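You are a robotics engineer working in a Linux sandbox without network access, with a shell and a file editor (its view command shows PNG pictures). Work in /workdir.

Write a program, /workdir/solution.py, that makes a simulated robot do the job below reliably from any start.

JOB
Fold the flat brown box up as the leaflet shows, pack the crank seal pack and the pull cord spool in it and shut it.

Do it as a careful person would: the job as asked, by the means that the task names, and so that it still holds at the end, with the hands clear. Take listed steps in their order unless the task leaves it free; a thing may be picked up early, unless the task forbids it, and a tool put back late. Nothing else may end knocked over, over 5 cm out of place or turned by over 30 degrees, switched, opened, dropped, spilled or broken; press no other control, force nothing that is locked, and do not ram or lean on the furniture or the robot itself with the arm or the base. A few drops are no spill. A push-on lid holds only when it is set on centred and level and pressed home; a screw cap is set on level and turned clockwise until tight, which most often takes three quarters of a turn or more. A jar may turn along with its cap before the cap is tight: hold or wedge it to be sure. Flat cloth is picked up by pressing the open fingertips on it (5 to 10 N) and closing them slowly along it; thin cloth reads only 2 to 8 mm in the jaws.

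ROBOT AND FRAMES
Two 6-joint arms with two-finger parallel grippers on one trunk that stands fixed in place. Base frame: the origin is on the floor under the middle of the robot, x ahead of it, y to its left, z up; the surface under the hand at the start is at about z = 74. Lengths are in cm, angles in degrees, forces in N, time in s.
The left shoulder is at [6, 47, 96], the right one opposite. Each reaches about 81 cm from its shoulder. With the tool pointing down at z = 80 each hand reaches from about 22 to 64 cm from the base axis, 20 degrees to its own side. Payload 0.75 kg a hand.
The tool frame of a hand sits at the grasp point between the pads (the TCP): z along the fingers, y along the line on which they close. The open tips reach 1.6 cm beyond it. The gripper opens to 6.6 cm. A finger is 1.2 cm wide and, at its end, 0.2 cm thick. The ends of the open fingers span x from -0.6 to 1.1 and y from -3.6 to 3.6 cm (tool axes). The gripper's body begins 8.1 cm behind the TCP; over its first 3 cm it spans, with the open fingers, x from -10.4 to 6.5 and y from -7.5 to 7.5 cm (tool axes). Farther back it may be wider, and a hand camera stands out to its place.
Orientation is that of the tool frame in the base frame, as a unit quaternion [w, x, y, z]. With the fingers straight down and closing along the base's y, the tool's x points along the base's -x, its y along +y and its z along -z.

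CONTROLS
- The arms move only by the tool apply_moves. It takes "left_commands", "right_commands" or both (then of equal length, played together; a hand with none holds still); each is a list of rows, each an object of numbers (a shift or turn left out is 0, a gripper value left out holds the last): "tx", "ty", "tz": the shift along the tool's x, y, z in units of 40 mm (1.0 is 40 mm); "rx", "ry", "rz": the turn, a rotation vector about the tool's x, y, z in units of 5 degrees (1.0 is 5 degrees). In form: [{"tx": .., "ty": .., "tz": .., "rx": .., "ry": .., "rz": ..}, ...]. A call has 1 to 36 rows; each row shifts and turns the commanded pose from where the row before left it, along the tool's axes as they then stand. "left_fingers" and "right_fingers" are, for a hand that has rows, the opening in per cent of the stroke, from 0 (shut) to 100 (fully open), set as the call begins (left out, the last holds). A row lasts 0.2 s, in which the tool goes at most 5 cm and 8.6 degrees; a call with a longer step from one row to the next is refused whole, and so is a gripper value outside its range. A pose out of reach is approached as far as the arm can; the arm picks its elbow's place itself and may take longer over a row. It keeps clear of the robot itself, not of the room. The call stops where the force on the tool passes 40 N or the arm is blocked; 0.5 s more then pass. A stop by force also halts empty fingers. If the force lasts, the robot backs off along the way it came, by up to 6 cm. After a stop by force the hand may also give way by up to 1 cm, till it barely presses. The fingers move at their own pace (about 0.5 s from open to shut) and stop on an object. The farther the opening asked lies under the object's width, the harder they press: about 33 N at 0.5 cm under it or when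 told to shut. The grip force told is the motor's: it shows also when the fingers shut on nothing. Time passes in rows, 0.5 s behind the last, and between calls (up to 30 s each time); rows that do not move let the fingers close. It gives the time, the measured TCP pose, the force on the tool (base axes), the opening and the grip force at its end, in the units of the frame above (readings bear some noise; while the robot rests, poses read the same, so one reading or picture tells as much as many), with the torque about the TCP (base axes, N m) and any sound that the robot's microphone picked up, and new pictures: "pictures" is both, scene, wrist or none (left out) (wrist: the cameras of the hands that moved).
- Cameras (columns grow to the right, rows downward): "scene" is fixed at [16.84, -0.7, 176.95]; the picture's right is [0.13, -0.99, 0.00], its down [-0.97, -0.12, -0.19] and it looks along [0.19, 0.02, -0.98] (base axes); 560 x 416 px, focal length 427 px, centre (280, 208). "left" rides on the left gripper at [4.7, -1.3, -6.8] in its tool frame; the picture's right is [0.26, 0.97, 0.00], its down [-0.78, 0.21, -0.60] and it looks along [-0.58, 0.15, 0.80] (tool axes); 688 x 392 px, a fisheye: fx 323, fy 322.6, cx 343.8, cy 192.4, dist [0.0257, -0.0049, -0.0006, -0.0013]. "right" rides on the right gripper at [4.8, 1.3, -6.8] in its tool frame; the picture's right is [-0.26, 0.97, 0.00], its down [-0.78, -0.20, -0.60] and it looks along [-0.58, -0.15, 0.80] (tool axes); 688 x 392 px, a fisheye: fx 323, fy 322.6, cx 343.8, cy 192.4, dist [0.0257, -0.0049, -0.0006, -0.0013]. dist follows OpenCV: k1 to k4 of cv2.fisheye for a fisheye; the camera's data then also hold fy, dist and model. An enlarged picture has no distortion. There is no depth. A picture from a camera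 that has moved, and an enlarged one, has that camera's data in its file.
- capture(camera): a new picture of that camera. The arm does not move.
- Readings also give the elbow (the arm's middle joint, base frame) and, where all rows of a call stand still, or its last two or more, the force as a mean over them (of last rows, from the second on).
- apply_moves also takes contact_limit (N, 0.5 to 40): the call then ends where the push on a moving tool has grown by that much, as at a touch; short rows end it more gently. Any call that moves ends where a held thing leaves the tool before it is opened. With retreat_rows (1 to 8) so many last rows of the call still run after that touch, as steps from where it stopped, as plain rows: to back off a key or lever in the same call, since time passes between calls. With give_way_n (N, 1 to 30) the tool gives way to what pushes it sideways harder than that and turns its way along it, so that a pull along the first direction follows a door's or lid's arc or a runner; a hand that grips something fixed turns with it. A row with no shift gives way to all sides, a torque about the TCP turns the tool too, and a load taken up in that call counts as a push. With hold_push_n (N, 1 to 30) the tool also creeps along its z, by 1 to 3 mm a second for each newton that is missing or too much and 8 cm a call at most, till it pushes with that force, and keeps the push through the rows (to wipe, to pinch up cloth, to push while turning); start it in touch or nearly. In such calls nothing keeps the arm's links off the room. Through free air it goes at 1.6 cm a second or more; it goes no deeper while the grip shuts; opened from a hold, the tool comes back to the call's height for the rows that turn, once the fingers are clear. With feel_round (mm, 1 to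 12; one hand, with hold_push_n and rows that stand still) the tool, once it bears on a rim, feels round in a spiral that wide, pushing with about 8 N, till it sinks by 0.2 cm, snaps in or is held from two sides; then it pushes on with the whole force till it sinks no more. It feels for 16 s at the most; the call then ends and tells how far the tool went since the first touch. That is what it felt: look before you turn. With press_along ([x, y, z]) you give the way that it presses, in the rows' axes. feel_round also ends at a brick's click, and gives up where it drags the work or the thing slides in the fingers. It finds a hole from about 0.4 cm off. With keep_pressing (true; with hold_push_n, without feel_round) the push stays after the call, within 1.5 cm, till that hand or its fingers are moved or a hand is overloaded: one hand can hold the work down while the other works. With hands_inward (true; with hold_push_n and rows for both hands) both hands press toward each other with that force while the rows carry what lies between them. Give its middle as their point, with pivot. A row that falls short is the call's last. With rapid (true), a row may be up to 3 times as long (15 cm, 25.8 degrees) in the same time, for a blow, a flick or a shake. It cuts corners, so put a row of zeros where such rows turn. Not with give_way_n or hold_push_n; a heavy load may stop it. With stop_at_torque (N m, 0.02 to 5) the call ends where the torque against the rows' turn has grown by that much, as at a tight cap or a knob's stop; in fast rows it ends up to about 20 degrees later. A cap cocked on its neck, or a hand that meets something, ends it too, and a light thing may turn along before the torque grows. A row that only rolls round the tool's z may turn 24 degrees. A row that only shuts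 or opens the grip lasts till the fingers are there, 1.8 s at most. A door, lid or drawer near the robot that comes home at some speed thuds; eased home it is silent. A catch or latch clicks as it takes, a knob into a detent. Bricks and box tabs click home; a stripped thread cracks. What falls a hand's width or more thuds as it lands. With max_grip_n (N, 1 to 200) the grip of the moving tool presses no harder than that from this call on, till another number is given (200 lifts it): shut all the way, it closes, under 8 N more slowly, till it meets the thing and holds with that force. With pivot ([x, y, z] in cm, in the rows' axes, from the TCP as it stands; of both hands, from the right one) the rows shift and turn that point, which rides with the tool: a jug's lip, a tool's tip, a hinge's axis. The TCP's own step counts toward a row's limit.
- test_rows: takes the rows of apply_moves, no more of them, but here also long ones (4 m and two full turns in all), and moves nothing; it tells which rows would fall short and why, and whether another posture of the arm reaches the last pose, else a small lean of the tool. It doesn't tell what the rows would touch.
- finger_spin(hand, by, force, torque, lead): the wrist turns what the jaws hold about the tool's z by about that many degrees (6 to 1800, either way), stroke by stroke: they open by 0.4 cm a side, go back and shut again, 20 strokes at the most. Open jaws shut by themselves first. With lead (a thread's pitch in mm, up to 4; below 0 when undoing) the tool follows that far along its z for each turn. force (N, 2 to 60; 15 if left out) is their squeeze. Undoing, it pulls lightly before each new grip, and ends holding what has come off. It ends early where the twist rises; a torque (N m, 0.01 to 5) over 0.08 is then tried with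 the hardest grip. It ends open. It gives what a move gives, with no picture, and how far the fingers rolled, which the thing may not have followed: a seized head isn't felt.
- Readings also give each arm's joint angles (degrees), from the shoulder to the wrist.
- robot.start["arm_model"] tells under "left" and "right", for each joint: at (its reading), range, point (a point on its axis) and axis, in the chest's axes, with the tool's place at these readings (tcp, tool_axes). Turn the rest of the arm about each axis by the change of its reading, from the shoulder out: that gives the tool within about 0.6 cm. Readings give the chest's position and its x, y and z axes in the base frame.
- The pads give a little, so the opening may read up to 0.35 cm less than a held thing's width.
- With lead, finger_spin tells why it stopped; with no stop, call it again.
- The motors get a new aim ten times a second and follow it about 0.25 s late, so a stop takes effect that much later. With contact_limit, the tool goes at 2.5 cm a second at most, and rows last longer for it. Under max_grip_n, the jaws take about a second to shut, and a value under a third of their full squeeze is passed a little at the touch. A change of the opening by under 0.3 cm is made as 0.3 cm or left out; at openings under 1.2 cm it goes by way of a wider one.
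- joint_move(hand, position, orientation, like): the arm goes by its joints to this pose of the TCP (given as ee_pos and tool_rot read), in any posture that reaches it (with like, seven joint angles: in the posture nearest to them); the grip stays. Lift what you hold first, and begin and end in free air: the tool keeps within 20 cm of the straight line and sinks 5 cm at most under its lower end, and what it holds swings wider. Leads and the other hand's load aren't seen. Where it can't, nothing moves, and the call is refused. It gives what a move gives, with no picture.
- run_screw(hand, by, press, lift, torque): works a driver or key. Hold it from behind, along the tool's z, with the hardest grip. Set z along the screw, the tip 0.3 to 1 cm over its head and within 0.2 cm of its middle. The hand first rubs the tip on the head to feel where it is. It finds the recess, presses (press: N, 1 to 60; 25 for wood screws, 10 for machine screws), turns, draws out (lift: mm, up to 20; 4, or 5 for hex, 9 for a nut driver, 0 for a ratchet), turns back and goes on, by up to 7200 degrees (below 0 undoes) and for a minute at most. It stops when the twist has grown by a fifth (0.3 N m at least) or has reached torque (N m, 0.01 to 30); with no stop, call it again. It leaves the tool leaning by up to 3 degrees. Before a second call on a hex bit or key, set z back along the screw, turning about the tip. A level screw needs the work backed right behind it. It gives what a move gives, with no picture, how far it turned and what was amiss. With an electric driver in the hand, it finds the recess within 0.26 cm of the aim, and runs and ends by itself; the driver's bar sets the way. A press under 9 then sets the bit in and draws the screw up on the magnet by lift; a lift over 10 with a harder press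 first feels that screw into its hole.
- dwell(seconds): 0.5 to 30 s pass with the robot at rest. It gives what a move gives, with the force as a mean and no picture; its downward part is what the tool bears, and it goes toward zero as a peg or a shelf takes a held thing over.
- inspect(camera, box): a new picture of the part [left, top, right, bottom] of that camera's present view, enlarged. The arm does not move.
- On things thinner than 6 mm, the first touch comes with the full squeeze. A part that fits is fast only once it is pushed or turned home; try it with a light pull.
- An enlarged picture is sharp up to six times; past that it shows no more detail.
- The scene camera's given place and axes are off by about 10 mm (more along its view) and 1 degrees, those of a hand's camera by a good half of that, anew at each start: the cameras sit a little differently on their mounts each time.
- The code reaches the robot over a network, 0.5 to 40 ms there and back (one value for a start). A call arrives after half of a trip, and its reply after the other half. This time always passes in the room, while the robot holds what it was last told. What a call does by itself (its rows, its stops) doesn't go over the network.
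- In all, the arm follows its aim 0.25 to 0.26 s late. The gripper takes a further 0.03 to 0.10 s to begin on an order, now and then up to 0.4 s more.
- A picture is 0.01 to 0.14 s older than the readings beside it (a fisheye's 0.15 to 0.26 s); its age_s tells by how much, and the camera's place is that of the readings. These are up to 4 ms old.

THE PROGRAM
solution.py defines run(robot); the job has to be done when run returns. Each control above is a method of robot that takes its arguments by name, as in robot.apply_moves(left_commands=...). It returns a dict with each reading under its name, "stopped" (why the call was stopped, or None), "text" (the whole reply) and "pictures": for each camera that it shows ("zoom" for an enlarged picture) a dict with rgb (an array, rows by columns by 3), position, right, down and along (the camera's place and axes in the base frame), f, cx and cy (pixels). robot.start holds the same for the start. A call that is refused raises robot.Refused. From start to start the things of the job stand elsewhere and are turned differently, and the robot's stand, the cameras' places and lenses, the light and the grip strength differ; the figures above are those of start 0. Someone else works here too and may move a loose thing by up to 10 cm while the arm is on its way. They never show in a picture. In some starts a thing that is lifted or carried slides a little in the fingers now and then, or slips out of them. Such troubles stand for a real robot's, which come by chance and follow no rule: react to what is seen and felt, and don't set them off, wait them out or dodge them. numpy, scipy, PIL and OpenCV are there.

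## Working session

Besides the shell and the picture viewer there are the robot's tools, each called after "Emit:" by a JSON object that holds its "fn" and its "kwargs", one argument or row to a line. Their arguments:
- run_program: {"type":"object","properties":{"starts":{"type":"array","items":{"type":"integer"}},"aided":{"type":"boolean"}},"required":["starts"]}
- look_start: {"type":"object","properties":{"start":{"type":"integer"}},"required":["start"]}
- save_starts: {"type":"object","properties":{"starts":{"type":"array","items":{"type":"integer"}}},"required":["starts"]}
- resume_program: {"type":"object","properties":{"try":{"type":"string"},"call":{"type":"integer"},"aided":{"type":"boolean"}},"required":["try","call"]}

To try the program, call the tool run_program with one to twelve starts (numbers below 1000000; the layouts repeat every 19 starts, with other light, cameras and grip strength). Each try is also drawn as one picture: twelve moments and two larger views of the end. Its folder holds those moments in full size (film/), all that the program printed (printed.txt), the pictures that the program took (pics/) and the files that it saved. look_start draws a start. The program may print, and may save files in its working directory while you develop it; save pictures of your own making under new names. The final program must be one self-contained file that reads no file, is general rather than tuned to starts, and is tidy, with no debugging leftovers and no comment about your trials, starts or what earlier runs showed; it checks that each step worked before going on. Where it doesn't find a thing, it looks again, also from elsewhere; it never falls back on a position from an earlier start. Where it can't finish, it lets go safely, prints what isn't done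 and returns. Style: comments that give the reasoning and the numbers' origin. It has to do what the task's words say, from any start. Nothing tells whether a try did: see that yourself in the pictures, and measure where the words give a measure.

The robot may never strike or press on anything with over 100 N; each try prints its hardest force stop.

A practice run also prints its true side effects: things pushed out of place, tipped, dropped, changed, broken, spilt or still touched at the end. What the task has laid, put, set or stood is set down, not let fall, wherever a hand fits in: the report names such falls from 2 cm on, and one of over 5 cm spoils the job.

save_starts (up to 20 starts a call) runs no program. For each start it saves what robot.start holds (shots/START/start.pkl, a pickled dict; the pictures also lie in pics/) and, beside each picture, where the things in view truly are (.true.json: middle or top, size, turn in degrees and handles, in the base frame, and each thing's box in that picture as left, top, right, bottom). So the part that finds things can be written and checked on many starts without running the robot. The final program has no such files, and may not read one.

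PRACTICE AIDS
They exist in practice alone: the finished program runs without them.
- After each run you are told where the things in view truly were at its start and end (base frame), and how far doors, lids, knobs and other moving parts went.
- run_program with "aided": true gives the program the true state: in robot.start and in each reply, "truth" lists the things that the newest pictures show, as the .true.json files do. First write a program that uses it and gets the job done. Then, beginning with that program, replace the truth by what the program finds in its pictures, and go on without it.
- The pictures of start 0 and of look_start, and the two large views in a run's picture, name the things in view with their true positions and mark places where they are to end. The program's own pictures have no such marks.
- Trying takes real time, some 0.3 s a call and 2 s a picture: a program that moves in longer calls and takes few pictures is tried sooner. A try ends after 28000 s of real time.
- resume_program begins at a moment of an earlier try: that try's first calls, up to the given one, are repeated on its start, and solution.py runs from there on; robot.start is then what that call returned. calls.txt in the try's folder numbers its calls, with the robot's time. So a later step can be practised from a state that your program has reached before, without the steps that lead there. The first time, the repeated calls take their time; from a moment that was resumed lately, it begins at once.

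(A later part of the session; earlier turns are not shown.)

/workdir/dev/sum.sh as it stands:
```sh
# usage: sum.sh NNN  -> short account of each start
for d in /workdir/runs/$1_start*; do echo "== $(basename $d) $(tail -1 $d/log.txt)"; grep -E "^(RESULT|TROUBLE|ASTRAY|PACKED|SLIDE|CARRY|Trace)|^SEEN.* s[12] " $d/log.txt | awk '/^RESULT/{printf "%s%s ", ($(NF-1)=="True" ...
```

Emit:
{"fn": "run_program", "kwargs": {
  "starts": [4,6,7,9,10,13,15,16,17,18],
  "aided": true
}}

```text
start 4: the program ran to its end; ended at 959 s after 552 calls; force stops 1, the hardest at 40 N; side effects: none; picture: runs/057_start4/film.png
truly, at the start (base frame, cm): flat brown box middle [33.0, 7.2, 74.1], turned 9.0 degrees; crank seal pack middle [44.0, -25.8, 74.9], turned 48.0 degrees; flat brown box inside top [33.0, 7.4, 74.3], turned 9.0 degrees; pull cord spool middle [31.3, -23.2, 75.0], turned 32.0 degrees; flat brown box inner wall middle [35.8, -9.6, 74.1], turned to -0.0 degrees (shut 90.0, open 0.0); flat brown box wall top middle [35.3, -6.4, 74.1], turned to -0.0 degrees (shut 90.0, open 0.0); flat brown box front wall middle [34.7, -3.2, 74.1], turned to -0.0 degrees (shut 90.0, open 0.0); flat brown box left front ear middle [23.3, -4.8, 74.1], turned to -0.0 degrees (shut 90.0, open 0.0); flat brown box right front ear middle [46.1, -1.0, 74.1], turned to -0.0 degrees (shut 90.0, open 0.0); flat brown box back wall middle [31.3, 17.7, 74.1], turned to -0.0 degrees (shut 90.0, open 0.0); flat brown box right side middle [44.4, 9.1, 74.1], turned to -0.0 degrees (shut 90.0, open 0.0); flat brown box right back ear middle [42.8, 19.2, 74.1], turned to 0.0 degrees (shut 90.0, open 0.0); flat brown box left side middle [21.6, 5.4, 74.1], turned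 to -0.0 degrees (shut 90.0, open 0.0); flat brown box left back ear middle [20.0, 15.5, 74.1], turned to 0.0 degrees (shut 90.0, open 0.0); flat brown box lid middle [29.7, 27.6, 74.1], turned to 0.0 degrees (shut 90.0, open 0.0); flat brown box right lid wing middle [39.9, 29.6, 74.1], turned to 0.0 degrees (shut 90.0, open 0.0)
truly, at the end (base frame, cm): flat brown box inside top [34.2, -0.7, 74.3], turned -11.0 degrees; flat brown box wall top middle [32.9, -8.1, 80.0], turned to 80.7 degrees (shut 90.0, open 0.0); flat brown box front wall middle [32.8, -8.4, 77.1], turned to 89.6 degrees (shut 90.0, open 0.0); flat brown box inner wall middle [32.9, -7.7, 77.2], turned to 98.5 degrees (shut 90.0, open 0.0); flat brown box lid flap middle [33.0, -7.3, 77.0], turned to 85.9 degrees (shut 90.0, open 0.0); flat brown box left back ear middle [29.9, 7.4, 77.1], turned to 89.9 degrees (shut 90.0, open 0.0); flat brown box back wall middle [35.6, 6.8, 77.1], turned to 88.0 degrees (shut 90.0, open 0.0)
truly, parts that move: flat brown box inner wall turns from 90 (shut) to 0 (open) degrees: -0 at the start, -0 to 108.7 on the way, 98.5 at the end; flat brown box wall top turns from 90 (shut) to 0 (open) degrees: -0 at the start, -0.6 to 96.5 on the way, 80.7 at the end; flat brown box front wall turns from 90 (shut) to 0 (open) degrees: -0 at the start, -0 to 90.6 on the way, 89.6 at the end; flat brown box left front ear turns from 90 (shut) to 0 (open) degrees: -0 at the start, -37.9 to 155.9 on the way, 89.6 at the end; flat brown box right front ear turns from 90 (shut) to 0 (open) degrees: -0 at the start, -61.9 to 154.4 on the way, 89.6 at the end; flat brown box back wall turns from 90 (shut) to 0 (open) degrees: -0 at the start, -2.7 to 90.4 on the way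, 88 at the end; flat brown box right side turns from 90 (shut) to 0 (open) degrees: -0 at the start, -0 to 156.1 on the way, 89.9 at the end; flat brown box right back ear turns from 90 (shut) to 0 (open) degrees: 0 at the start, -61.8 to 154.5 on the way, 89.4 at the end
Trouble: the left hand was stopped (stopped in row 7 (right hand): the force on the tool passed its limit at 40 N (the readings are from after the stop); the commanded pose is now the measured one)
The box is folded, packed and shut.

start 6: the program ran to its end; ended at 1101 s after 644 calls; force stops 0; side effects: none; picture: runs/057_start6/film.png
truly, at the start (base frame, cm): flat brown box middle [28.7, 2.8, 74.1], turned -16.0 degrees; crank seal pack middle [52.1, -11.7, 74.9], turned 59.0 degrees; flat brown box inside top [28.7, 2.9, 74.3], turned -16.0 degrees; pull cord spool middle [45.9, -24.3, 75.0], turned 31.0 degrees; flat brown box back wall middle [31.6, 12.9, 74.1], turned to -0.0 degrees (shut 90.0, open 0.0); flat brown box left back ear middle [20.5, 15.8, 74.1], turned to 0.0 degrees (shut 90.0, open 0.0); flat brown box left side middle [17.6, 6.0, 74.1], turned to -0.0 degrees (shut 90.0, open 0.0); flat brown box right back ear middle [42.6, 9.4, 74.1], turned to 0.0 degrees (shut 90.0, open 0.0); flat brown box inner wall middle [23.9, -13.6, 74.1], turned to -0.0 degrees (shut 90.0, open 0.0); flat brown box right side middle [39.8, -0.5, 74.1], turned to -0.0 degrees (shut 90.0, open 0.0); flat brown box lid middle [34.5, 22.6, 74.1], turned to 0.0 degrees (shut 90.0, open 0.0); flat brown box front wall middle [25.7, -7.4, 74.1], turned to -0.0 degrees (shut 90.0, open 0.0); flat brown box right front ear middle [36.9, -10.3, 74.1], turned to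 -0.0 degrees (shut 90.0, open 0.0); flat brown box wall top middle [24.8, -10.5, 74.1], turned to -0.0 degrees (shut 90.0, open 0.0); flat brown box left lid wing middle [24.6, 25.8, 74.1], turned to 0.0 degrees (shut 90.0, open 0.0); flat brown box left front ear middle [14.7, -3.9, 74.1], turned to -0.0 degrees (shut 90.0, open 0.0)
truly, at the end (base frame, cm): flat brown box inside top [34.7, -5.0, 74.3], turned -14.0 degrees; flat brown box wall top middle [32.9, -12.3, 80.0], turned to 81.2 degrees (shut 90.0, open 0.0); flat brown box front wall middle [32.9, -12.7, 77.1], turned to 89.6 degrees (shut 90.0, open 0.0); flat brown box inner wall middle [33.0, -12.0, 77.2], turned to 98.2 degrees (shut 90.0, open 0.0); flat brown box lid flap middle [33.1, -11.5, 77.0], turned to 85.6 degrees (shut 90.0, open 0.0); leaflet middle [59.7, 25.7, 87.3], turned -87.0 degrees; flat brown box lid middle [34.8, -4.5, 79.7], turned to 94.1 degrees (shut 90.0, open 0.0); flat brown box right side middle [43.1, -7.2, 77.1], turned to 89.8 degrees (shut 90.0, open 0.0); flat brown box left lid wing middle [26.8, -2.8, 77.5], turned to 90.8 degrees (shut 90.0, open 0.0); flat brown box left side middle [26.2, -3.2, 77.1], turned to 89.9 degrees (shut 90.0, open 0.0)
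truly, parts that move: flat brown box back wall turns from 90 (shut) to 0 (open) degrees: -0 at the start, -1 to 90.4 on the way, 87.9 at the end; flat brown box left back ear turns from 90 (shut) to 0 (open) degrees: 0 at the start, -63.4 to 156.2 on the way, 89.5 at the end; flat brown box left side turns from 90 (shut) to 0 (open) degrees: -0 at the start, -0 to 156.5 on the way, 89.9 at the end; flat brown box right back ear turns from 90 (shut) to 0 (open) degrees: 0 at the start, -69.4 to 153.7 on the way, 89.5 at the end; flat brown box inner wall turns from 90 (shut) to 0 (open) degrees: -0 at the start, -0 to 109.5 on the way, 98.2 at the end; flat brown box right side turns from 90 (shut) to 0 (open) degrees: -0 at the start, -0 to 158.4 on the way, 89.8 at the end; flat brown box lid turns from 90 (shut) to 0 (open) degrees: 0 at the start, -4.2 to 94.1 on the way, 94.1 at the end; flat brown box front wall turns from 90 (shut) to 0 (open) degrees: -0 at the start, -2.1 to 90.5 on the way, 89.6 at the end
The box is folded, packed and shut.

start 7: the program ran to its end; ended at 830 s after 508 calls; force stops 1, the hardest at 46 N; side effects: none; picture: runs/057_start7/film.png
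truly, at the start (base frame, cm): flat brown box middle [39.4, 12.2, 74.1], turned 11.0 degrees; crank seal pack middle [49.7, -25.6, 74.9], turned -62.0 degrees; flat brown box inside top [39.3, 12.4, 74.3], turned 11.0 degrees; pull cord spool middle [38.9, -16.1, 75.0], turned 154.0 degrees; flat brown box left side middle [28.0, 10.0, 74.1], turned to 0.0 degrees (shut 90.0, open 0.0); flat brown box left back ear middle [26.1, 20.1, 74.1], turned to 0.0 degrees (shut 90.0, open 0.0); flat brown box back wall middle [37.4, 22.6, 74.1], turned to -0.0 degrees (shut 90.0, open 0.0); flat brown box left front ear middle [30.0, 0.0, 74.1], turned to -0.0 degrees (shut 90.0, open 0.0); flat brown box front wall middle [41.4, 1.8, 74.1], turned to -0.0 degrees (shut 90.0, open 0.0); flat brown box inner wall middle [42.6, -4.5, 74.1], turned to -0.0 degrees (shut 90.0, open 0.0); flat brown box wall top middle [42.0, -1.3, 74.1], turned to -0.0 degrees (shut 90.0, open 0.0); flat brown box right side middle [50.7, 14.4, 74.1], turned to -0.0 degrees (shut 90.0, open 0.0); flat brown box left lid wing middle [25.2, 30.9, 74.1], turned to 0.0 degrees (shut 90.0, open 0.0); flat brown box right back ear middle [48.8, 24.5, 74.1], turned to 0.0 degrees (shut 90.0, open 0.0); flat brown box lid middle [35.5, 32.5, 74.1], turned to 0.0 degrees (shut 90.0, open 0.0); flat brown box right front ear middle [52.6, 4.3, 74.1], turned to -0.0 degrees (shut 90.0, open 0.0)
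truly, at the end (base frame, cm): flat brown box middle [34.0, -2.0, 74.1], turned -11.0 degrees; crank seal pack middle [49.7, -25.6, 74.9], turned -62.0 degrees; flat brown box inside top [34.0, -1.9, 74.3], turned -11.0 degrees; pull cord spool middle [38.9, -16.1, 75.0], turned 154.0 degrees; flat brown box lid flap middle [39.6, 27.7, 74.2], turned to 1.1 degrees (shut 90.0, open 0.0); flat brown box left lid wing middle [27.6, 20.5, 74.2], turned to 0.2 degrees (shut 90.0, open 0.0); flat brown box wall top middle [32.7, -9.3, 80.0], turned to 80.2 degrees (shut 90.0, open 0.0); flat brown box lid middle [37.8, 18.2, 74.1], turned to 0.0 degrees (shut 90.0, open 0.0); flat brown box front wall middle [32.6, -9.6, 77.1], turned to 89.6 degrees (shut 90.0, open 0.0); flat brown box right front ear middle [38.3, -10.3, 77.1], turned to 89.6 degrees (shut 90.0, open 0.0); flat brown box inner wall middle [32.7, -8.9, 77.2], turned to 99.0 degrees (shut 90.0, open 0.0); flat brown box right lid wing middle [48.1, 16.7, 74.2], turned to 0.1 degrees (shut 90.0, open 0.0); flat brown box left back ear middle [29.7, 6.3, 77.1], turned to 87.4 degrees (shut 90.0, open 0.0); flat brown box back wall middle [36.0, 8.4, 74.1], turned to -0.0 degrees (shut 90.0, open 0.0)
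truly, parts that move: flat brown box left side turns from 90 (shut) to 0 (open) degrees: 0 at the start, 0 to 151.5 on the way, 89.4 at the end; flat brown box left back ear turns from 90 (shut) to 0 (open) degrees: 0 at the start, -46.2 to 154.6 on the way, 87.4 at the end; flat brown box back wall turns from 90 (shut) to 0 (open) degrees: -0 at the start, -1.3 to 0.5 on the way, -0 at the end; flat brown box left front ear turns from 90 (shut) to 0 (open) degrees: -0 at the start, -46.2 to 155.8 on the way, 89.6 at the end; flat brown box front wall turns from 90 (shut) to 0 (open) degrees: -0 at the start, -0.9 to 90.5 on the way, 89.6 at the end; flat brown box inner wall turns from 90 (shut) to 0 (open) degrees: -0 at the start, -0 to 111 on the way, 99 at the end; flat brown box wall top turns from 90 (shut) to 0 (open) degrees: -0 at the start, -0.6 to 97 on the way, 80.2 at the end; flat brown box right side turns from 90 (shut) to 0 (open) degrees: -0 at the start, -0 to 158.9 on the way, 89.9 at the end
Trouble: the left hand was stopped (stopped in row 3 (right hand): the force on the tool passed its limit at 46 N (the readings are from after the stop); the commanded pose is now the measured one)
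Trouble: failed to lift the lid's edge
Not done: lift the lid's edge; stand the back wall up; turn up the far wing; fold in the far wing; turn up the near wing; fold in the near wing; fold in the lid's flap; pack the crank seal pack; pack the pull cord spool; shut the lid

start 9: the program ran to its end; ended at 874 s after 498 calls; force stops 0; side effects: none; picture: runs/057_start9/film.png
truly, at the start (base frame, cm): flat brown box middle [34.0, -1.9, 74.1], turned -17.0 degrees; crank seal pack middle [52.0, -24.9, 74.9], turned -6.0 degrees; flat brown box inside top [34.0, -1.7, 74.3], turned -17.0 degrees; pull cord spool middle [25.4, -29.8, 75.0], turned -65.0 degrees; flat brown box left side middle [22.9, 1.4, 74.1], turned to -0.0 degrees (shut 90.0, open 0.0); flat brown box left back ear middle [25.8, 11.3, 74.1], turned to 0.0 degrees (shut 90.0, open 0.0); flat brown box back wall middle [37.0, 8.3, 74.1], turned to -0.0 degrees (shut 90.0, open 0.0); flat brown box left front ear middle [20.0, -8.4, 74.1], turned to -0.0 degrees (shut 90.0, open 0.0); flat brown box front wall middle [30.9, -12.0, 74.1], turned to -0.0 degrees (shut 90.0, open 0.0); flat brown box wall top middle [30.0, -15.1, 74.1], turned to -0.0 degrees (shut 90.0, open 0.0); flat brown box right side middle [45.1, -5.2, 74.1], turned to -0.0 degrees (shut 90.0, open 0.0); flat brown box inner wall middle [29.1, -18.2, 74.1], turned to -0.0 degrees (shut 90.0, open 0.0); flat brown box right back ear middle [48.0, 4.6, 74.1], turned to 0.0 degrees (shut 90.0, open 0.0); flat brown box right front ear middle [42.1, -15.0, 74.1], turned to -0.0 degrees (shut 90.0, open 0.0); flat brown box lid middle [39.9, 17.9, 74.1], turned to 0.0 degrees (shut 90.0, open 0.0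); flat brown box left lid wing middle [30.0, 21.2, 74.1], turned to 0.0 degrees (shut 90.0, open 0.0)
truly, at the end (base frame, cm): flat brown box inside top [34.4, 0.6, 74.3], turned -11.0 degrees; flat brown box wall top middle [33.1, -6.8, 80.0], turned to 80.6 degrees (shut 90.0, open 0.0); flat brown box left back ear middle [30.1, 8.7, 77.1], turned to 89.5 degrees (shut 90.0, open 0.0); flat brown box front wall middle [33.0, -7.2, 77.1], turned to 89.6 degrees (shut 90.0, open 0.0); flat brown box back wall middle [35.8, 8.0, 77.1], turned to 88.0 degrees (shut 90.0, open 0.0); flat brown box inner wall middle [33.1, -6.5, 77.2], turned to 98.6 degrees (shut 90.0, open 0.0); flat brown box lid flap middle [33.2, -6.0, 76.9], turned to 85.2 degrees (shut 90.0, open 0.0)
truly, parts that move: flat brown box left side turns from 90 (shut) to 0 (open) degrees: -0 at the start, -0 to 149.5 on the way, 89.7 at the end; flat brown box left back ear turns from 90 (shut) to 0 (open) degrees: 0 at the start, -38.4 to 154.9 on the way, 89.5 at the end; flat brown box back wall turns from 90 (shut) to 0 (open) degrees: -0 at the start, -2.7 to 90.4 on the way, 88 at the end; flat brown box left front ear turns from 90 (shut) to 0 (open) degrees: -0 at the start, -38.5 to 153.3 on the way, 89.6 at the end; flat brown box front wall turns from 90 (shut) to 0 (open) degrees: -0 at the start, -1 to 90.5 on the way, 89.6 at the end; flat brown box wall top turns from 90 (shut) to 0 (open) degrees: -0 at the start, -0.7 to 98.4 on the way, 80.6 at the end; flat brown box right side turns from 90 (shut) to 0 (open) degrees: -0 at the start, -0 to 158.3 on the way, 89.9 at the end; flat brown box inner wall turns from 90 (shut) to 0 (open) degrees: -0 at the start, -0 to 109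 on the way, 98.6 at the end
The box is folded, packed and shut.

start 10: the program ran to its end; ended at 812 s after 489 calls; force stops 0; side effects: none; picture: runs/057_start10/film.png
truly, at the start (base frame, cm): flat brown box middle [47.7, 7.9, 74.1], turned -23.0 degrees; crank seal pack middle [43.1, -22.4, 74.9], turned 102.0 degrees; flat brown box inside top [47.7, 8.1, 74.3], turned -23.0 degrees; pull cord spool middle [54.1, -19.8, 75.0], turned 163.0 degrees; flat brown box inner wall middle [40.9, -7.7, 74.1], turned to -0.0 degrees (shut 90.0, open 0.0); flat brown box wall top middle [42.2, -4.7, 74.1], turned to -0.0 degrees (shut 90.0, open 0.0); flat brown box front wall middle [43.5, -1.8, 74.1], turned to -0.0 degrees (shut 90.0, open 0.0); flat brown box left front ear middle [33.0, 3.1, 74.1], turned to -0.0 degrees (shut 90.0, open 0.0); flat brown box left side middle [37.1, 12.5, 74.1], turned to -0.0 degrees (shut 90.0, open 0.0); flat brown box right front ear middle [54.2, -6.1, 74.1], turned to -0.0 degrees (shut 90.0, open 0.0); flat brown box left back ear middle [41.1, 21.9, 74.1], turned to 0.0 degrees (shut 90.0, open 0.0); flat brown box back wall middle [51.9, 17.7, 74.1], turned to -0.0 degrees (shut 90.0, open 0.0); flat brown box right side middle [58.3, 3.4, 74.1], turned to -0.0 degrees (shut 90.0, open 0.0); flat brown box left lid wing middle [46.4, 31.3, 74.1], turned to 0.0 degrees (shut 90.0, open 0.0)
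truly, at the end (base frame, cm): flat brown box middle [38.9, -4.7, 74.1], turned -2.0 degrees; crank seal pack middle [43.1, -22.4, 74.9], turned 102.0 degrees; flat brown box inside top [38.9, -4.6, 74.3], turned -2.0 degrees; pull cord spool middle [54.1, -19.8, 75.0], turned 163.0 degrees; flat brown box wall top middle [38.6, -12.1, 80.0], turned to 80.3 degrees (shut 90.0, open 0.0); flat brown box left lid wing middle [29.2, 16.6, 74.2], turned to 0.2 degrees (shut 90.0, open 0.0); flat brown box front wall middle [38.6, -12.4, 77.1], turned to 89.6 degrees (shut 90.0, open 0.0); flat brown box inner wall middle [38.6, -11.7, 77.2], turned to 98.9 degrees (shut 90.0, open 0.0); flat brown box right front ear middle [44.3, -12.3, 77.1], turned to 89.6 degrees (shut 90.0, open 0.0); flat brown box left back ear middle [33.4, 2.9, 77.1], turned to 87.8 degrees (shut 90.0, open 0.0); flat brown box lid flap middle [39.9, 25.4, 74.2], turned to 1.1 degrees (shut 90.0, open 0.0); flat brown box lid middle [39.6, 15.9, 74.2], turned to -0.0 degrees (shut 90.0, open 0.0); flat brown box left side middle [30.2, -4.5, 77.1], turned to 89.7 degrees (shut 90.0, open 0.0)
truly, parts that move: flat brown box inner wall turns from 90 (shut) to 0 (open) degrees: -0 at the start, -0 to 110.6 on the way, 98.9 at the end; flat brown box wall top turns from 90 (shut) to 0 (open) degrees: -0 at the start, -0.7 to 97.4 on the way, 80.3 at the end; flat brown box front wall turns from 90 (shut) to 0 (open) degrees: -0 at the start, -0.3 to 90.6 on the way, 89.6 at the end; flat brown box left front ear turns from 90 (shut) to 0 (open) degrees: -0 at the start, -57.4 to 153.6 on the way, 89.6 at the end; flat brown box left side turns from 90 (shut) to 0 (open) degrees: -0 at the start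, -0 to 154.7 on the way, 89.7 at the end; flat brown box right front ear turns from 90 (shut) to 0 (open) degrees: -0 at the start, -59.5 to 155.4 on the way, 89.6 at the end; flat brown box left back ear turns from 90 (shut) to 0 (open) degrees: 0 at the start, -57.4 to 155.7 on the way, 87.8 at the end; flat brown box back wall turns from 90 (shut) to 0 (open) degrees: -0 at the start, -0.7 to 1.5 on the way, 0 at the end
Trouble: failed to lift the lid's edge
Not done: lift the lid's edge; stand the back wall up; turn up the far wing; fold in the far wing; turn up the near wing; fold in the near wing; fold in the lid's flap; pack the crank seal pack; pack the pull cord spool; shut the lid

start 13: the program ran to its end; ended at 983 s after 568 calls; force stops 1, the hardest at 45 N; side effects: none; picture: runs/057_start13/film.png
truly, at the start (base frame, cm): flat brown box middle [42.2, 2.8, 74.1], turned 15.0 degrees; crank seal pack middle [49.2, -23.1, 74.9], turned -154.0 degrees; flat brown box inside top [42.2, 3.0, 74.3], turned 15.0 degrees; pull cord spool middle [30.8, -18.2, 75.0], turned -35.0 degrees; flat brown box left back ear middle [28.4, 9.6, 74.1], turned to 0.0 degrees (shut 90.0, open 0.0); flat brown box back wall middle [39.4, 13.0, 74.1], turned to -0.0 degrees (shut 90.0, open 0.0); flat brown box left side middle [31.1, -0.3, 74.1], turned to -0.0 degrees (shut 90.0, open 0.0); flat brown box left lid wing middle [26.6, 20.3, 74.1], turned to 0.0 degrees (shut 90.0, open 0.0); flat brown box lid middle [36.7, 22.7, 74.1], turned to 0.0 degrees (shut 90.0, open 0.0); flat brown box right back ear middle [50.6, 15.8, 74.1], turned to 0.0 degrees (shut 90.0, open 0.0); flat brown box left front ear middle [33.8, -10.1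, 74.1], turned to -0.0 degrees (shut 90.0, open 0.0); flat brown box right side middle [53.4, 5.9, 74.1], turned to -0.0 degrees (shut 90.0, open 0.0); flat brown box front wall middle [45.1, -7.4, 74.1], turned to -0.0 degrees (shut 90.0, open 0.0); flat brown box right lid wing middle [46.7, 25.8, 74.1], turned to 0.0 degrees (shut 90.0, open 0.0); flat brown box inner wall middle [46.8, -13.6, 74.1], turned to -0.0 degrees (shut 90.0, open 0.0); flat brown box wall top middle [45.9, -10.5, 74.1], turned to -0.0 degrees (shut 90.0, open 0.0)
truly, at the end (base frame, cm): flat brown box inside top [38.4, -1.8, 74.3], turned -2.0 degrees; flat brown box wall top middle [38.2, -9.3, 80.0], turned to 81.3 degrees (shut 90.0, open 0.0); flat brown box front wall middle [38.1, -9.6, 77.1], turned to 89.6 degrees (shut 90.0, open 0.0); flat brown box inner wall middle [38.2, -8.9, 77.2], turned to 97.9 degrees (shut 90.0, open 0.0); flat brown box lid flap middle [38.2, -8.5, 77.1], turned to 86.3 degrees (shut 90.0, open 0.0); flat brown box left back ear middle [32.9, 5.6, 77.1], turned to 89.8 degrees (shut 90.0, open 0.0); flat brown box back wall middle [38.7, 5.8, 77.1], turned to 87.9 degrees (shut 90.0, open 0.0)
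truly, parts that move: flat brown box left back ear turns from 90 (shut) to 0 (open) degrees: 0 at the start, -49.6 to 155 on the way, 89.8 at the end; flat brown box back wall turns from 90 (shut) to 0 (open) degrees: -0 at the start, -2.8 to 90.4 on the way, 87.9 at the end; flat brown box left side turns from 90 (shut) to 0 (open) degrees: -0 at the start, -0 to 152.4 on the way, 89.5 at the end; flat brown box left lid wing turns from 90 (shut) to 0 (open) degrees: 0 at the start, 0 to 159 on the way, 89.4 at the end; flat brown box lid turns from 90 (shut) to 0 (open) degrees: 0 at the start, -1.3 to 93.6 on the way, 93.6 at the end; flat brown box right back ear turns from 90 (shut) to 0 (open) degrees: 0 at the start, -69.4 to 154.1 on the way, 89.4 at the end; flat brown box left front ear turns from 90 (shut) to 0 (open) degrees: -0 at the start, -49.6 to 156.1 on the way, 89.6 at the end; flat brown box right side turns from 90 (shut) to 0 (open) degrees: -0 at the start, -0 to 158.4 on the way, 89.5 at the end
Trouble: the left hand was stopped (stopped in row 4 (right hand): the force on the tool passed its limit at 45 N (the readings are from after the stop); the commanded pose is now the measured one)
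Trouble: the left hand's grip reads 0.0 cm
The box is folded, packed and shut.

start 15: the program ran to its end; ended at 994 s after 594 calls; force stops 0; side effects: none; picture: runs/057_start15/film.png
truly, at the start (base frame, cm): flat brown box middle [42.8, 15.9, 74.1], turned 21.0 degrees; crank seal pack middle [39.6, -17.5, 74.9], turned -28.0 degrees; flat brown box inside top [42.8, 16.0, 74.3], turned 21.0 degrees; pull cord spool middle [53.0, -13.1, 75.0], turned 128.0 degrees; flat brown box left side middle [32.0, 11.7, 74.1], turned to -0.0 degrees (shut 90.0, open 0.0); flat brown box left front ear middle [35.7, 2.1, 74.1], turned to -0.0 degrees (shut 90.0, open 0.0); flat brown box left back ear middle [28.4, 21.3, 74.1], turned to 0.0 degrees (shut 90.0, open 0.0); flat brown box front wall middle [46.6, 6.0, 74.1], turned to -0.0 degrees (shut 90.0, open 0.0); flat brown box back wall middle [39.1, 25.7, 74.1], turned to -0.0 degrees (shut 90.0, open 0.0); flat brown box inner wall middle [48.9, 0.0, 74.1], turned to -0.0 degrees (shut 90.0, open 0.0); flat brown box wall top middle [47.8, 2.9, 74.1], turned to -0.0 degrees (shut 90.0, open 0.0); flat brown box left lid wing middle [25.6, 31.7, 74.1], turned to 0.0 degrees (shut 90.0, open 0.0); flat brown box right side middle [53.6, 20.0, 74.1], turned to -0.0 degrees (shut 90.0, open 0.0); flat brown box lid middle [35.5, 35.1, 74.1], turned to 0.0 degrees (shut 90.0, open 0.0); flat brown box right front ear middle [57.3, 10.4, 74.1], turned to -0.0 degrees (shut 90.0, open 0.0); flat brown box right back ear middle [50.0, 29.6, 74.1], turned to 0.0 degrees (shut 90.0, open 0.0)
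truly, at the end (base frame, cm): flat brown box inside top [33.1, -2.6, 74.3], turned -7.0 degrees; flat brown box wall top middle [32.2, -10.1, 80.0], turned to 80.4 degrees (shut 90.0, open 0.0); flat brown box front wall middle [32.2, -10.4, 77.1], turned to 89.6 degrees (shut 90.0, open 0.0); flat brown box inner wall middle [32.2, -9.7, 77.2], turned to 98.8 degrees (shut 90.0, open 0.0); flat brown box left back ear middle [28.3, 5.2, 77.1], turned to 89.5 degrees (shut 90.0, open 0.0); flat brown box back wall middle [34.1, 4.9, 77.1], turned to 88.0 degrees (shut 90.0, open 0.0); flat brown box lid middle [33.2, -2.1, 79.6], turned to 94.7 degrees (shut 90.0, open 0.0)
truly, parts that move: flat brown box left side turns from 90 (shut) to 0 (open) degrees: -0 at the start, -0 to 151.7 on the way, 89.8 at the end; flat brown box left front ear turns from 90 (shut) to 0 (open) degrees: -0 at the start, -46.9 to 155.1 on the way, 89.6 at the end; flat brown box left back ear turns from 90 (shut) to 0 (open) degrees: 0 at the start, -46.9 to 156.3 on the way, 89.5 at the end; flat brown box front wall turns from 90 (shut) to 0 (open) degrees: -0 at the start, -2.5 to 90.5 on the way, 89.6 at the end; flat brown box back wall turns from 90 (shut) to 0 (open) degrees: -0 at the start, -1.2 to 90.4 on the way, 88 at the end; flat brown box inner wall turns from 90 (shut) to 0 (open) degrees: -0 at the start, -0.8 to 111.1 on the way, 98.8 at the end; flat brown box wall top turns from 90 (shut) to 0 (open) degrees: -0 at the start, -0.6 to 97.6 on the way, 80.4 at the end; flat brown box left lid wing turns from 90 (shut) to 0 (open) degrees: 0 at the start, -0.1 to 165.5 on the way, 96 at the end
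The box is folded, packed and shut.

start 16: the program ran to its end; ended at 1029 s after 599 calls; force stops 2, the hardest at 40 N; side effects: none; picture: runs/057_start16/film.png
truly, at the start (base frame, cm): flat brown box middle [36.3, 8.7, 74.1], turned 24.0 degrees; crank seal pack middle [26.2, -19.9, 74.9], turned 95.0 degrees; flat brown box inside top [36.2, 8.8, 74.3], turned 24.0 degrees; pull cord spool middle [31.7, -31.3, 75.0], turned -26.0 degrees; flat brown box inner wall middle [43.4, -6.8, 74.1], turned to -0.0 degrees (shut 90.0, open 0.0); flat brown box left side middle [25.8, 3.9, 74.1], turned to -0.0 degrees (shut 90.0, open 0.0); flat brown box left front ear middle [30.1, -5.5, 74.1], turned to -0.0 degrees (shut 90.0, open 0.0); flat brown box left back ear middle [21.5, 13.2, 74.1], turned to 0.0 degrees (shut 90.0, open 0.0); flat brown box wall top middle [42.0, -3.9, 74.1], turned to -0.0 degrees (shut 90.0, open 0.0); flat brown box back wall middle [31.9, 18.3, 74.1], turned to -0.0 degrees (shut 90.0, open 0.0); flat brown box front wall middle [40.7, -1.0, 74.1], turned to -0.0 degrees (shut 90.0, open 0.0); flat brown box left lid wing middle [18.1, 23.4, 74.1], turned to 0.0 degrees (shut 90.0, open 0.0); flat brown box lid middle [27.8, 27.4, 74.1], turned to 0.0 degrees (shut 90.0, open 0.0); flat brown box right side middle [46.8, 13.5, 74.1], turned to -0.0 degrees (shut 90.0, open 0.0); flat brown box right back ear middle [42.6, 22.8, 74.1], turned to 0.0 degrees (shut 90.0, open 0.0); flat brown box right front ear middle [51.1, 4.1, 74.1], turned to -0.0 degrees (shut 90.0, open 0.0)
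truly, at the end (base frame, cm): flat brown box inside top [36.7, -4.3, 74.3], turned -10.0 degrees; flat brown box wall top middle [35.4, -11.7, 80.0], turned to 80.2 degrees (shut 90.0, open 0.0); flat brown box front wall middle [35.3, -12.1, 77.1], turned to 89.6 degrees (shut 90.0, open 0.0); flat brown box inner wall middle [35.5, -11.4, 77.2], turned to 98.9 degrees (shut 90.0, open 0.0); flat brown box lid flap middle [35.6, -10.9, 77.0], turned to 85.9 degrees (shut 90.0, open 0.0); flat brown box lid middle [36.8, -3.8, 79.7], turned to 94.0 degrees (shut 90.0, open 0.0); flat brown box left back ear middle [32.4, 3.7, 77.1], turned to 89.8 degrees (shut 90.0, open 0.0)
truly, parts that move: flat brown box inner wall turns from 90 (shut) to 0 (open) degrees: -0 at the start, -0 to 109.2 on the way, 98.9 at the end; flat brown box left side turns from 90 (shut) to 0 (open) degrees: -0 at the start, -0 to 149.2 on the way, 89.6 at the end; flat brown box left front ear turns from 90 (shut) to 0 (open) degrees: -0 at the start, -37.2 to 155.9 on the way, 89.6 at the end; flat brown box left back ear turns from 90 (shut) to 0 (open) degrees: 0 at the start, -37.2 to 154.6 on the way, 89.8 at the end; flat brown box wall top turns from 90 (shut) to 0 (open) degrees: -0 at the start, -0.6 to 97.1 on the way, 80.2 at the end; flat brown box back wall turns from 90 (shut) to 0 (open) degrees: -0 at the start, -1.7 to 90.4 on the way, 88 at the end; flat brown box front wall turns from 90 (shut) to 0 (open) degrees: -0 at the start, -2.5 to 90.6 on the way, 89.6 at the end; flat brown box left lid wing turns from 90 (shut) to 0 (open) degrees: 0 at the start, 0 to 161.3 on the way, 93.6 at the end
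Trouble: the left hand was stopped (stopped in row 4 (left hand): the force on the tool passed its limit at 40 N (the readings are from after the stop); the commanded pose is now the measured one)
Trouble: the left hand was stopped (stopped in row 4 (left hand): the force on the tool passed its limit at 40 N (the readings are from after the stop); the commanded pose is now the measured one)
The box is folded, packed and shut.

start 17: the program ran to its end; ended at 958 s after 542 calls; force stops 0; side effects: none; picture: runs/057_start17/film.png
truly, at the start (base frame, cm): flat brown box middle [37.0, 15.9, 74.1], turned 20.0 degrees; crank seal pack middle [30.3, -18.8, 74.9], turned 41.0 degrees; flat brown box inside top [36.9, 16.0, 74.3], turned 20.0 degrees; pull cord spool middle [44.1, -12.3, 75.0], turned -17.0 degrees; flat brown box back wall middle [33.3, 25.8, 74.1], turned to -0.0 degrees (shut 90.0, open 0.0); flat brown box right side middle [47.8, 19.9, 74.1], turned to -0.0 degrees (shut 90.0, open 0.0); flat brown box right back ear middle [44.2, 29.5, 74.1], turned to 0.0 degrees (shut 90.0, open 0.0); flat brown box front wall middle [40.7, 5.9, 74.1], turned to -0.0 degrees (shut 90.0, open 0.0); flat brown box left side middle [26.1, 11.8, 74.1], turned to -0.0 degrees (shut 90.0, open 0.0); flat brown box left back ear middle [22.6, 21.4, 74.1], turned to 0.0 degrees (shut 90.0, open 0.0); flat brown box lid middle [29.8, 35.2, 74.1], turned to 0.0 degrees (shut 90.0, open 0.0); flat brown box right front ear middle [51.4, 10.3, 74.1], turned to -0.0 degrees (shut 90.0, open 0.0); flat brown box right lid wing middle [39.4, 39.1, 74.1], turned to 0.0 degrees (shut 90.0, open 0.0); flat brown box wall top middle [41.8,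 2.9, 74.1], turned to -0.0 degrees (shut 90.0, open 0.0); flat brown box left front ear middle [29.7, 2.2, 74.1], turned to -0.0 degrees (shut 90.0, open 0.0); flat brown box left lid wing middle [19.9, 31.9, 74.1], turned to 0.0 degrees (shut 90.0, open 0.0)
truly, at the end (base frame, cm): flat brown box inside top [32.7, -0.6, 74.3], turned -18.0 degrees; flat brown box wall top middle [30.3, -7.7, 80.0], turned to 80.7 degrees (shut 90.0, open 0.0); flat brown box left back ear middle [29.5, 8.0, 77.1], turned to 89.5 degrees (shut 90.0, open 0.0); flat brown box front wall middle [30.2, -8.0, 77.1], turned to 89.6 degrees (shut 90.0, open 0.0); flat brown box inner wall middle [30.4, -7.4, 77.2], turned to 98.5 degrees (shut 90.0, open 0.0); flat brown box lid flap middle [30.5, -6.9, 77.0], turned to 86.0 degrees (shut 90.0, open 0.0); flat brown box back wall middle [35.1, 6.6, 77.1], turned to 87.9 degrees (shut 90.0, open 0.0)
truly, parts that move: flat brown box back wall turns from 90 (shut) to 0 (open) degrees: -0 at the start, -0.8 to 90.4 on the way, 87.9 at the end; flat brown box right side turns from 90 (shut) to 0 (open) degrees: -0 at the start, -0 to 156.6 on the way, 90.2 at the end; flat brown box right back ear turns from 90 (shut) to 0 (open) degrees: 0 at the start, -63.6 to 152.8 on the way, 89.4 at the end; flat brown box front wall turns from 90 (shut) to 0 (open) degrees: -0 at the start, -2.9 to 90.5 on the way, 89.6 at the end; flat brown box left side turns from 90 (shut) to 0 (open) degrees: -0 at the start, -0 to 152.4 on the way, 89.8 at the end; flat brown box left back ear turns from 90 (shut) to 0 (open) degrees: 0 at the start, -49.6 to 156 on the way, 89.5 at the end; flat brown box lid turns from 90 (shut) to 0 (open) degrees: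 0 at the start, -3.3 to 93.9 on the way, 93.9 at the end; flat brown box right front ear turns from 90 (shut) to 0 (open) degrees: -0 at the start, -63.6 to 154.8 on the way, 89.6 at the end
The box is folded, packed and shut.

start 18: the program ran to its end; ended at 973 s after 557 calls; force stops 0; side effects: none; picture: runs/057_start18/film.png
truly, at the start (base frame, cm): flat brown box middle [28.3, -0.2, 74.1], turned -16.0 degrees; crank seal pack middle [28.8, -37.7, 74.9], turned 62.0 degrees; flat brown box inside top [28.3, 0.0, 74.3], turned -16.0 degrees; pull cord spool middle [48.5, -20.9, 75.0], turned -107.0 degrees; flat brown box back wall middle [31.1, 10.0, 74.1], turned to -0.0 degrees (shut 90.0, open 0.0); flat brown box right back ear middle [42.2, 6.6, 74.1], turned to 0.0 degrees (shut 90.0, open 0.0); flat brown box right side middle [39.4, -3.3, 74.1], turned to -0.0 degrees (shut 90.0, open 0.0); flat brown box lid middle [33.9, 19.7, 74.1], turned to 0.0 degrees (shut 90.0, open 0.0); flat brown box right lid wing middle [44.0, 17.2, 74.1], turned to 0.0 degrees (shut 90.0, open 0.0); flat brown box left back ear middle [19.9, 12.9, 74.1], turned to 0.0 degrees (shut 90.0, open 0.0); flat brown box left side middle [17.1, 3.0, 74.1], turned to -0.0 degrees (shut 90.0, open 0.0); flat brown box front wall middle [25.4, -10.3, 74.1], turned to -0.0 degrees (shut 90.0, open 0.0); flat brown box right front ear middle [36.6, -13.2, 74.1], turned to -0.0 degrees (shut 90.0, open 0.0); flat brown box left lid wing middle [24.0, 22.9, 74.1], turned to 0.0 degrees (shut 90.0, open 0.0); flat brown box wall top middle [24.5, -13.4, 74.1], turned to -0.0 degrees (shut 90.0, open 0.0); leaflet middle [64.2, 6.3, 87.3], turned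 -93.0 degrees
truly, at the end (base frame, cm): flat brown box inside top [35.6, -0.1, 74.3], turned -11.0 degrees; flat brown box wall top middle [34.1, -7.5, 80.0], turned to 80.4 degrees (shut 90.0, open 0.0); flat brown box left back ear middle [31.3, 8.0, 77.1], turned to 89.5 degrees (shut 90.0, open 0.0); flat brown box front wall middle [34.1, -7.8, 77.1], turned to 89.6 degrees (shut 90.0, open 0.0); flat brown box inner wall middle [34.2, -7.1, 77.2], turned to 98.8 degrees (shut 90.0, open 0.0); flat brown box back wall middle [37.0, 7.4, 77.1], turned to 88.0 degrees (shut 90.0, open 0.0); flat brown box lid flap middle [34.3, -6.6, 76.9], turned to 85.4 degrees (shut 90.0, open 0.0)
truly, parts that move: flat brown box back wall turns from 90 (shut) to 0 (open) degrees: -0 at the start, -2.9 to 90.4 on the way, 88 at the end; flat brown box right back ear turns from 90 (shut) to 0 (open) degrees: 0 at the start, -64.6 to 153.2 on the way, 89.4 at the end; flat brown box right side turns from 90 (shut) to 0 (open) degrees: -0 at the start, -0 to 157 on the way, 89.9 at the end; flat brown box lid turns from 90 (shut) to 0 (open) degrees: 0 at the start, -3.2 to 94.4 on the way, 94.4 at the end; flat brown box right lid wing turns from 90 (shut) to 0 (open) degrees: 0 at the start, 0 to 161.4 on the way, 90.8 at the end; flat brown box left back ear turns from 90 (shut) to 0 (open) degrees: 0 at the start, -54.9 to 155.9 on the way, 89.5 at the end; flat brown box left side turns from 90 (shut) to 0 (open) degrees: -0 at the start, -0 to 153.9 on the way, 89.7 at the end; flat brown box front wall turns from 90 (shut) to 0 (open) degrees: -0 at the start, -1.1 to 90.6 on the way, 89.6 at the end
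The box is folded, packed and shut.
```

```bash
cd /workdir; sh dev/sum.sh 057 | sed -E 's/\[PACKED (crank seal|pull cord) /[P /g; s/ 0\.[0-9]{5,}\]/]/g' | cut -c1-900
```

```text
== 057_start10 END cpu88
S S 10.4 36.2 90.2 S 13.5 30.9 90.7 89.3 88.5 S 86.7 87.0 2.1 49.4 2 0.2 0.2 S 0.2 0.2 0.2 0.2 0.2 [TROUBLE failed to lift the lid's edge] 
== 057_start13 END cpu98
8.7 32.0 89.2 S 11.9 [TROUBLE the left hand was stopped (stopped in row 4 (right hand): the force on the tool passed its limit at 45] !11.0 32.3 91.9 87.0 S [TROUBLE the left hand's grip reads 0.0 cm] S 89.7 87.4 86.9 2.2 45.7 S 2 1.5 38.6 67.2 97.2 67.3 90.6 57.9 C [P pack [-2.2   0.44  0.  ]] C [P spool [3.7  0.23 0.  ] 0.0] 176.9 
== 057_start15 END cpu103
S 9.9 34.3 92.4 10.9 32.3 88.7 S 87.8 S 89.9 86.5 S 87.0 1.3 45.9 S 2 0.5 2.2 37.3 67.9 93.1 66.7 S 98.5 58.2 C [P pack [-2.23  0.13  0.  ]] C [P spool [3.76 0.16 0.  ] 0.0] 177.4 
== 057_start16 END cpu100
11.2 33.0 91.7 S 5.2 11.9 31.4 87.7 S 90.2 90.2 S 87.0 87.0 2.2 44.2 2 [TROUBLE the left hand was stopped (stopped in row 4 (left hand): the force on the tool passed its limit at 40 ] !0.0 [TROUBLE the left hand was stopped (stopped in row 4 (left hand): the force on the tool passed its limit at 40 ] !0.0 1.4 37.6 67.4 95.1 S 67.7 95.4 57.0 C [P pack [-2.28  0.38  0.  ]] C [P spool [3.98 0.12 0.  ] 0.0] 177.4 
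== 057_start17 END cpu96
8.0 32.7 91.1 14.7 31.4 89.2 87.1 S 90.2 86.6 S 87.0 2.2 45.3 S 2 1.1 39.6 67.5 96.9 S 67.3 96.2 58.7 C [P pack [-2.09  0.39  0.  ]] C [P spool [4.04 0.17 0.  ] 0.0] 177.1 
== 057_start18 END cpu94
8.9 34.1 91.3 S 7.0 9.4 31.6 90.1 88.1 S 89.6 86.2 86.6 1.8 45.3 2 1.4 37.8 67.6 92.6 S 67.5 92.9 58.1 C [P pack [-2.06  0.3   0.  ]] C [P spool [3.91 0.31 0.  ] 0.0] 173.0 177.1 
== 057_start4 END cpu96
[TROUBLE the left hand was stopped (stopped in row 7 (right hand): the force on the tool passed its limit at 40] !0.5 10.0 33.8 90.6 S 11.5 32.4 87.7 S 89.8 90.2 86.9 86.9 S 2.3 44.7 2 1.5 37.2 67.2 96.3 S 67.7 94.5 57.6 C [P pack [-2.39  0.44  0.  ]] C [P spool [3.67 0.37 0.  ] 0.0] 177.3 
== 057_start6 END cpu112
7.7 34.9 92.7 S 11.0 30.9 91.2 S 87.8 S 89.9 87.5 S 87.0 2.0 45.1 S 2 0.5 2.1 S 36.5 67.0 93.2 S 67.6 89.1 92.0 57.4 C [P pack [-2.42  1.21  0.  ]] C [P spool [3.91 0.24 0.  ] 0.0] 177.3 
== 057_start7 END cpu93
11.6 31.4 88.8 11.5 [TROUBLE the left hand was stopped (stopped in row 3 (right hand): the force on the tool passed its limit at 46] !13.1 32.8 92.0 S 87.4 S 89.6 87.0 S 87.0 2.0 46.0 S 2 0.2 0.2 0.2 0.2 0.2 0.2 0.2 [TROUBLE failed to lift the lid's edge] 
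== 057_start9 END cpu97
11.7 33.5 93.2 S 4.4 12.8 31.7 <#161 s1 mis37.1> <#161 s2 mis1.1> 88.0 89.9 87.1 S 86.3 86.9 2.1 45.4 2 1.9 37.3 67.1 94.0 67.2 92.1 57.1 C [P pack [-2.18  0.47  0.  ] 4.5257765584935376e-05] C [P spool [3.73 0.26 0.  ] 0.0] 177.4 
```

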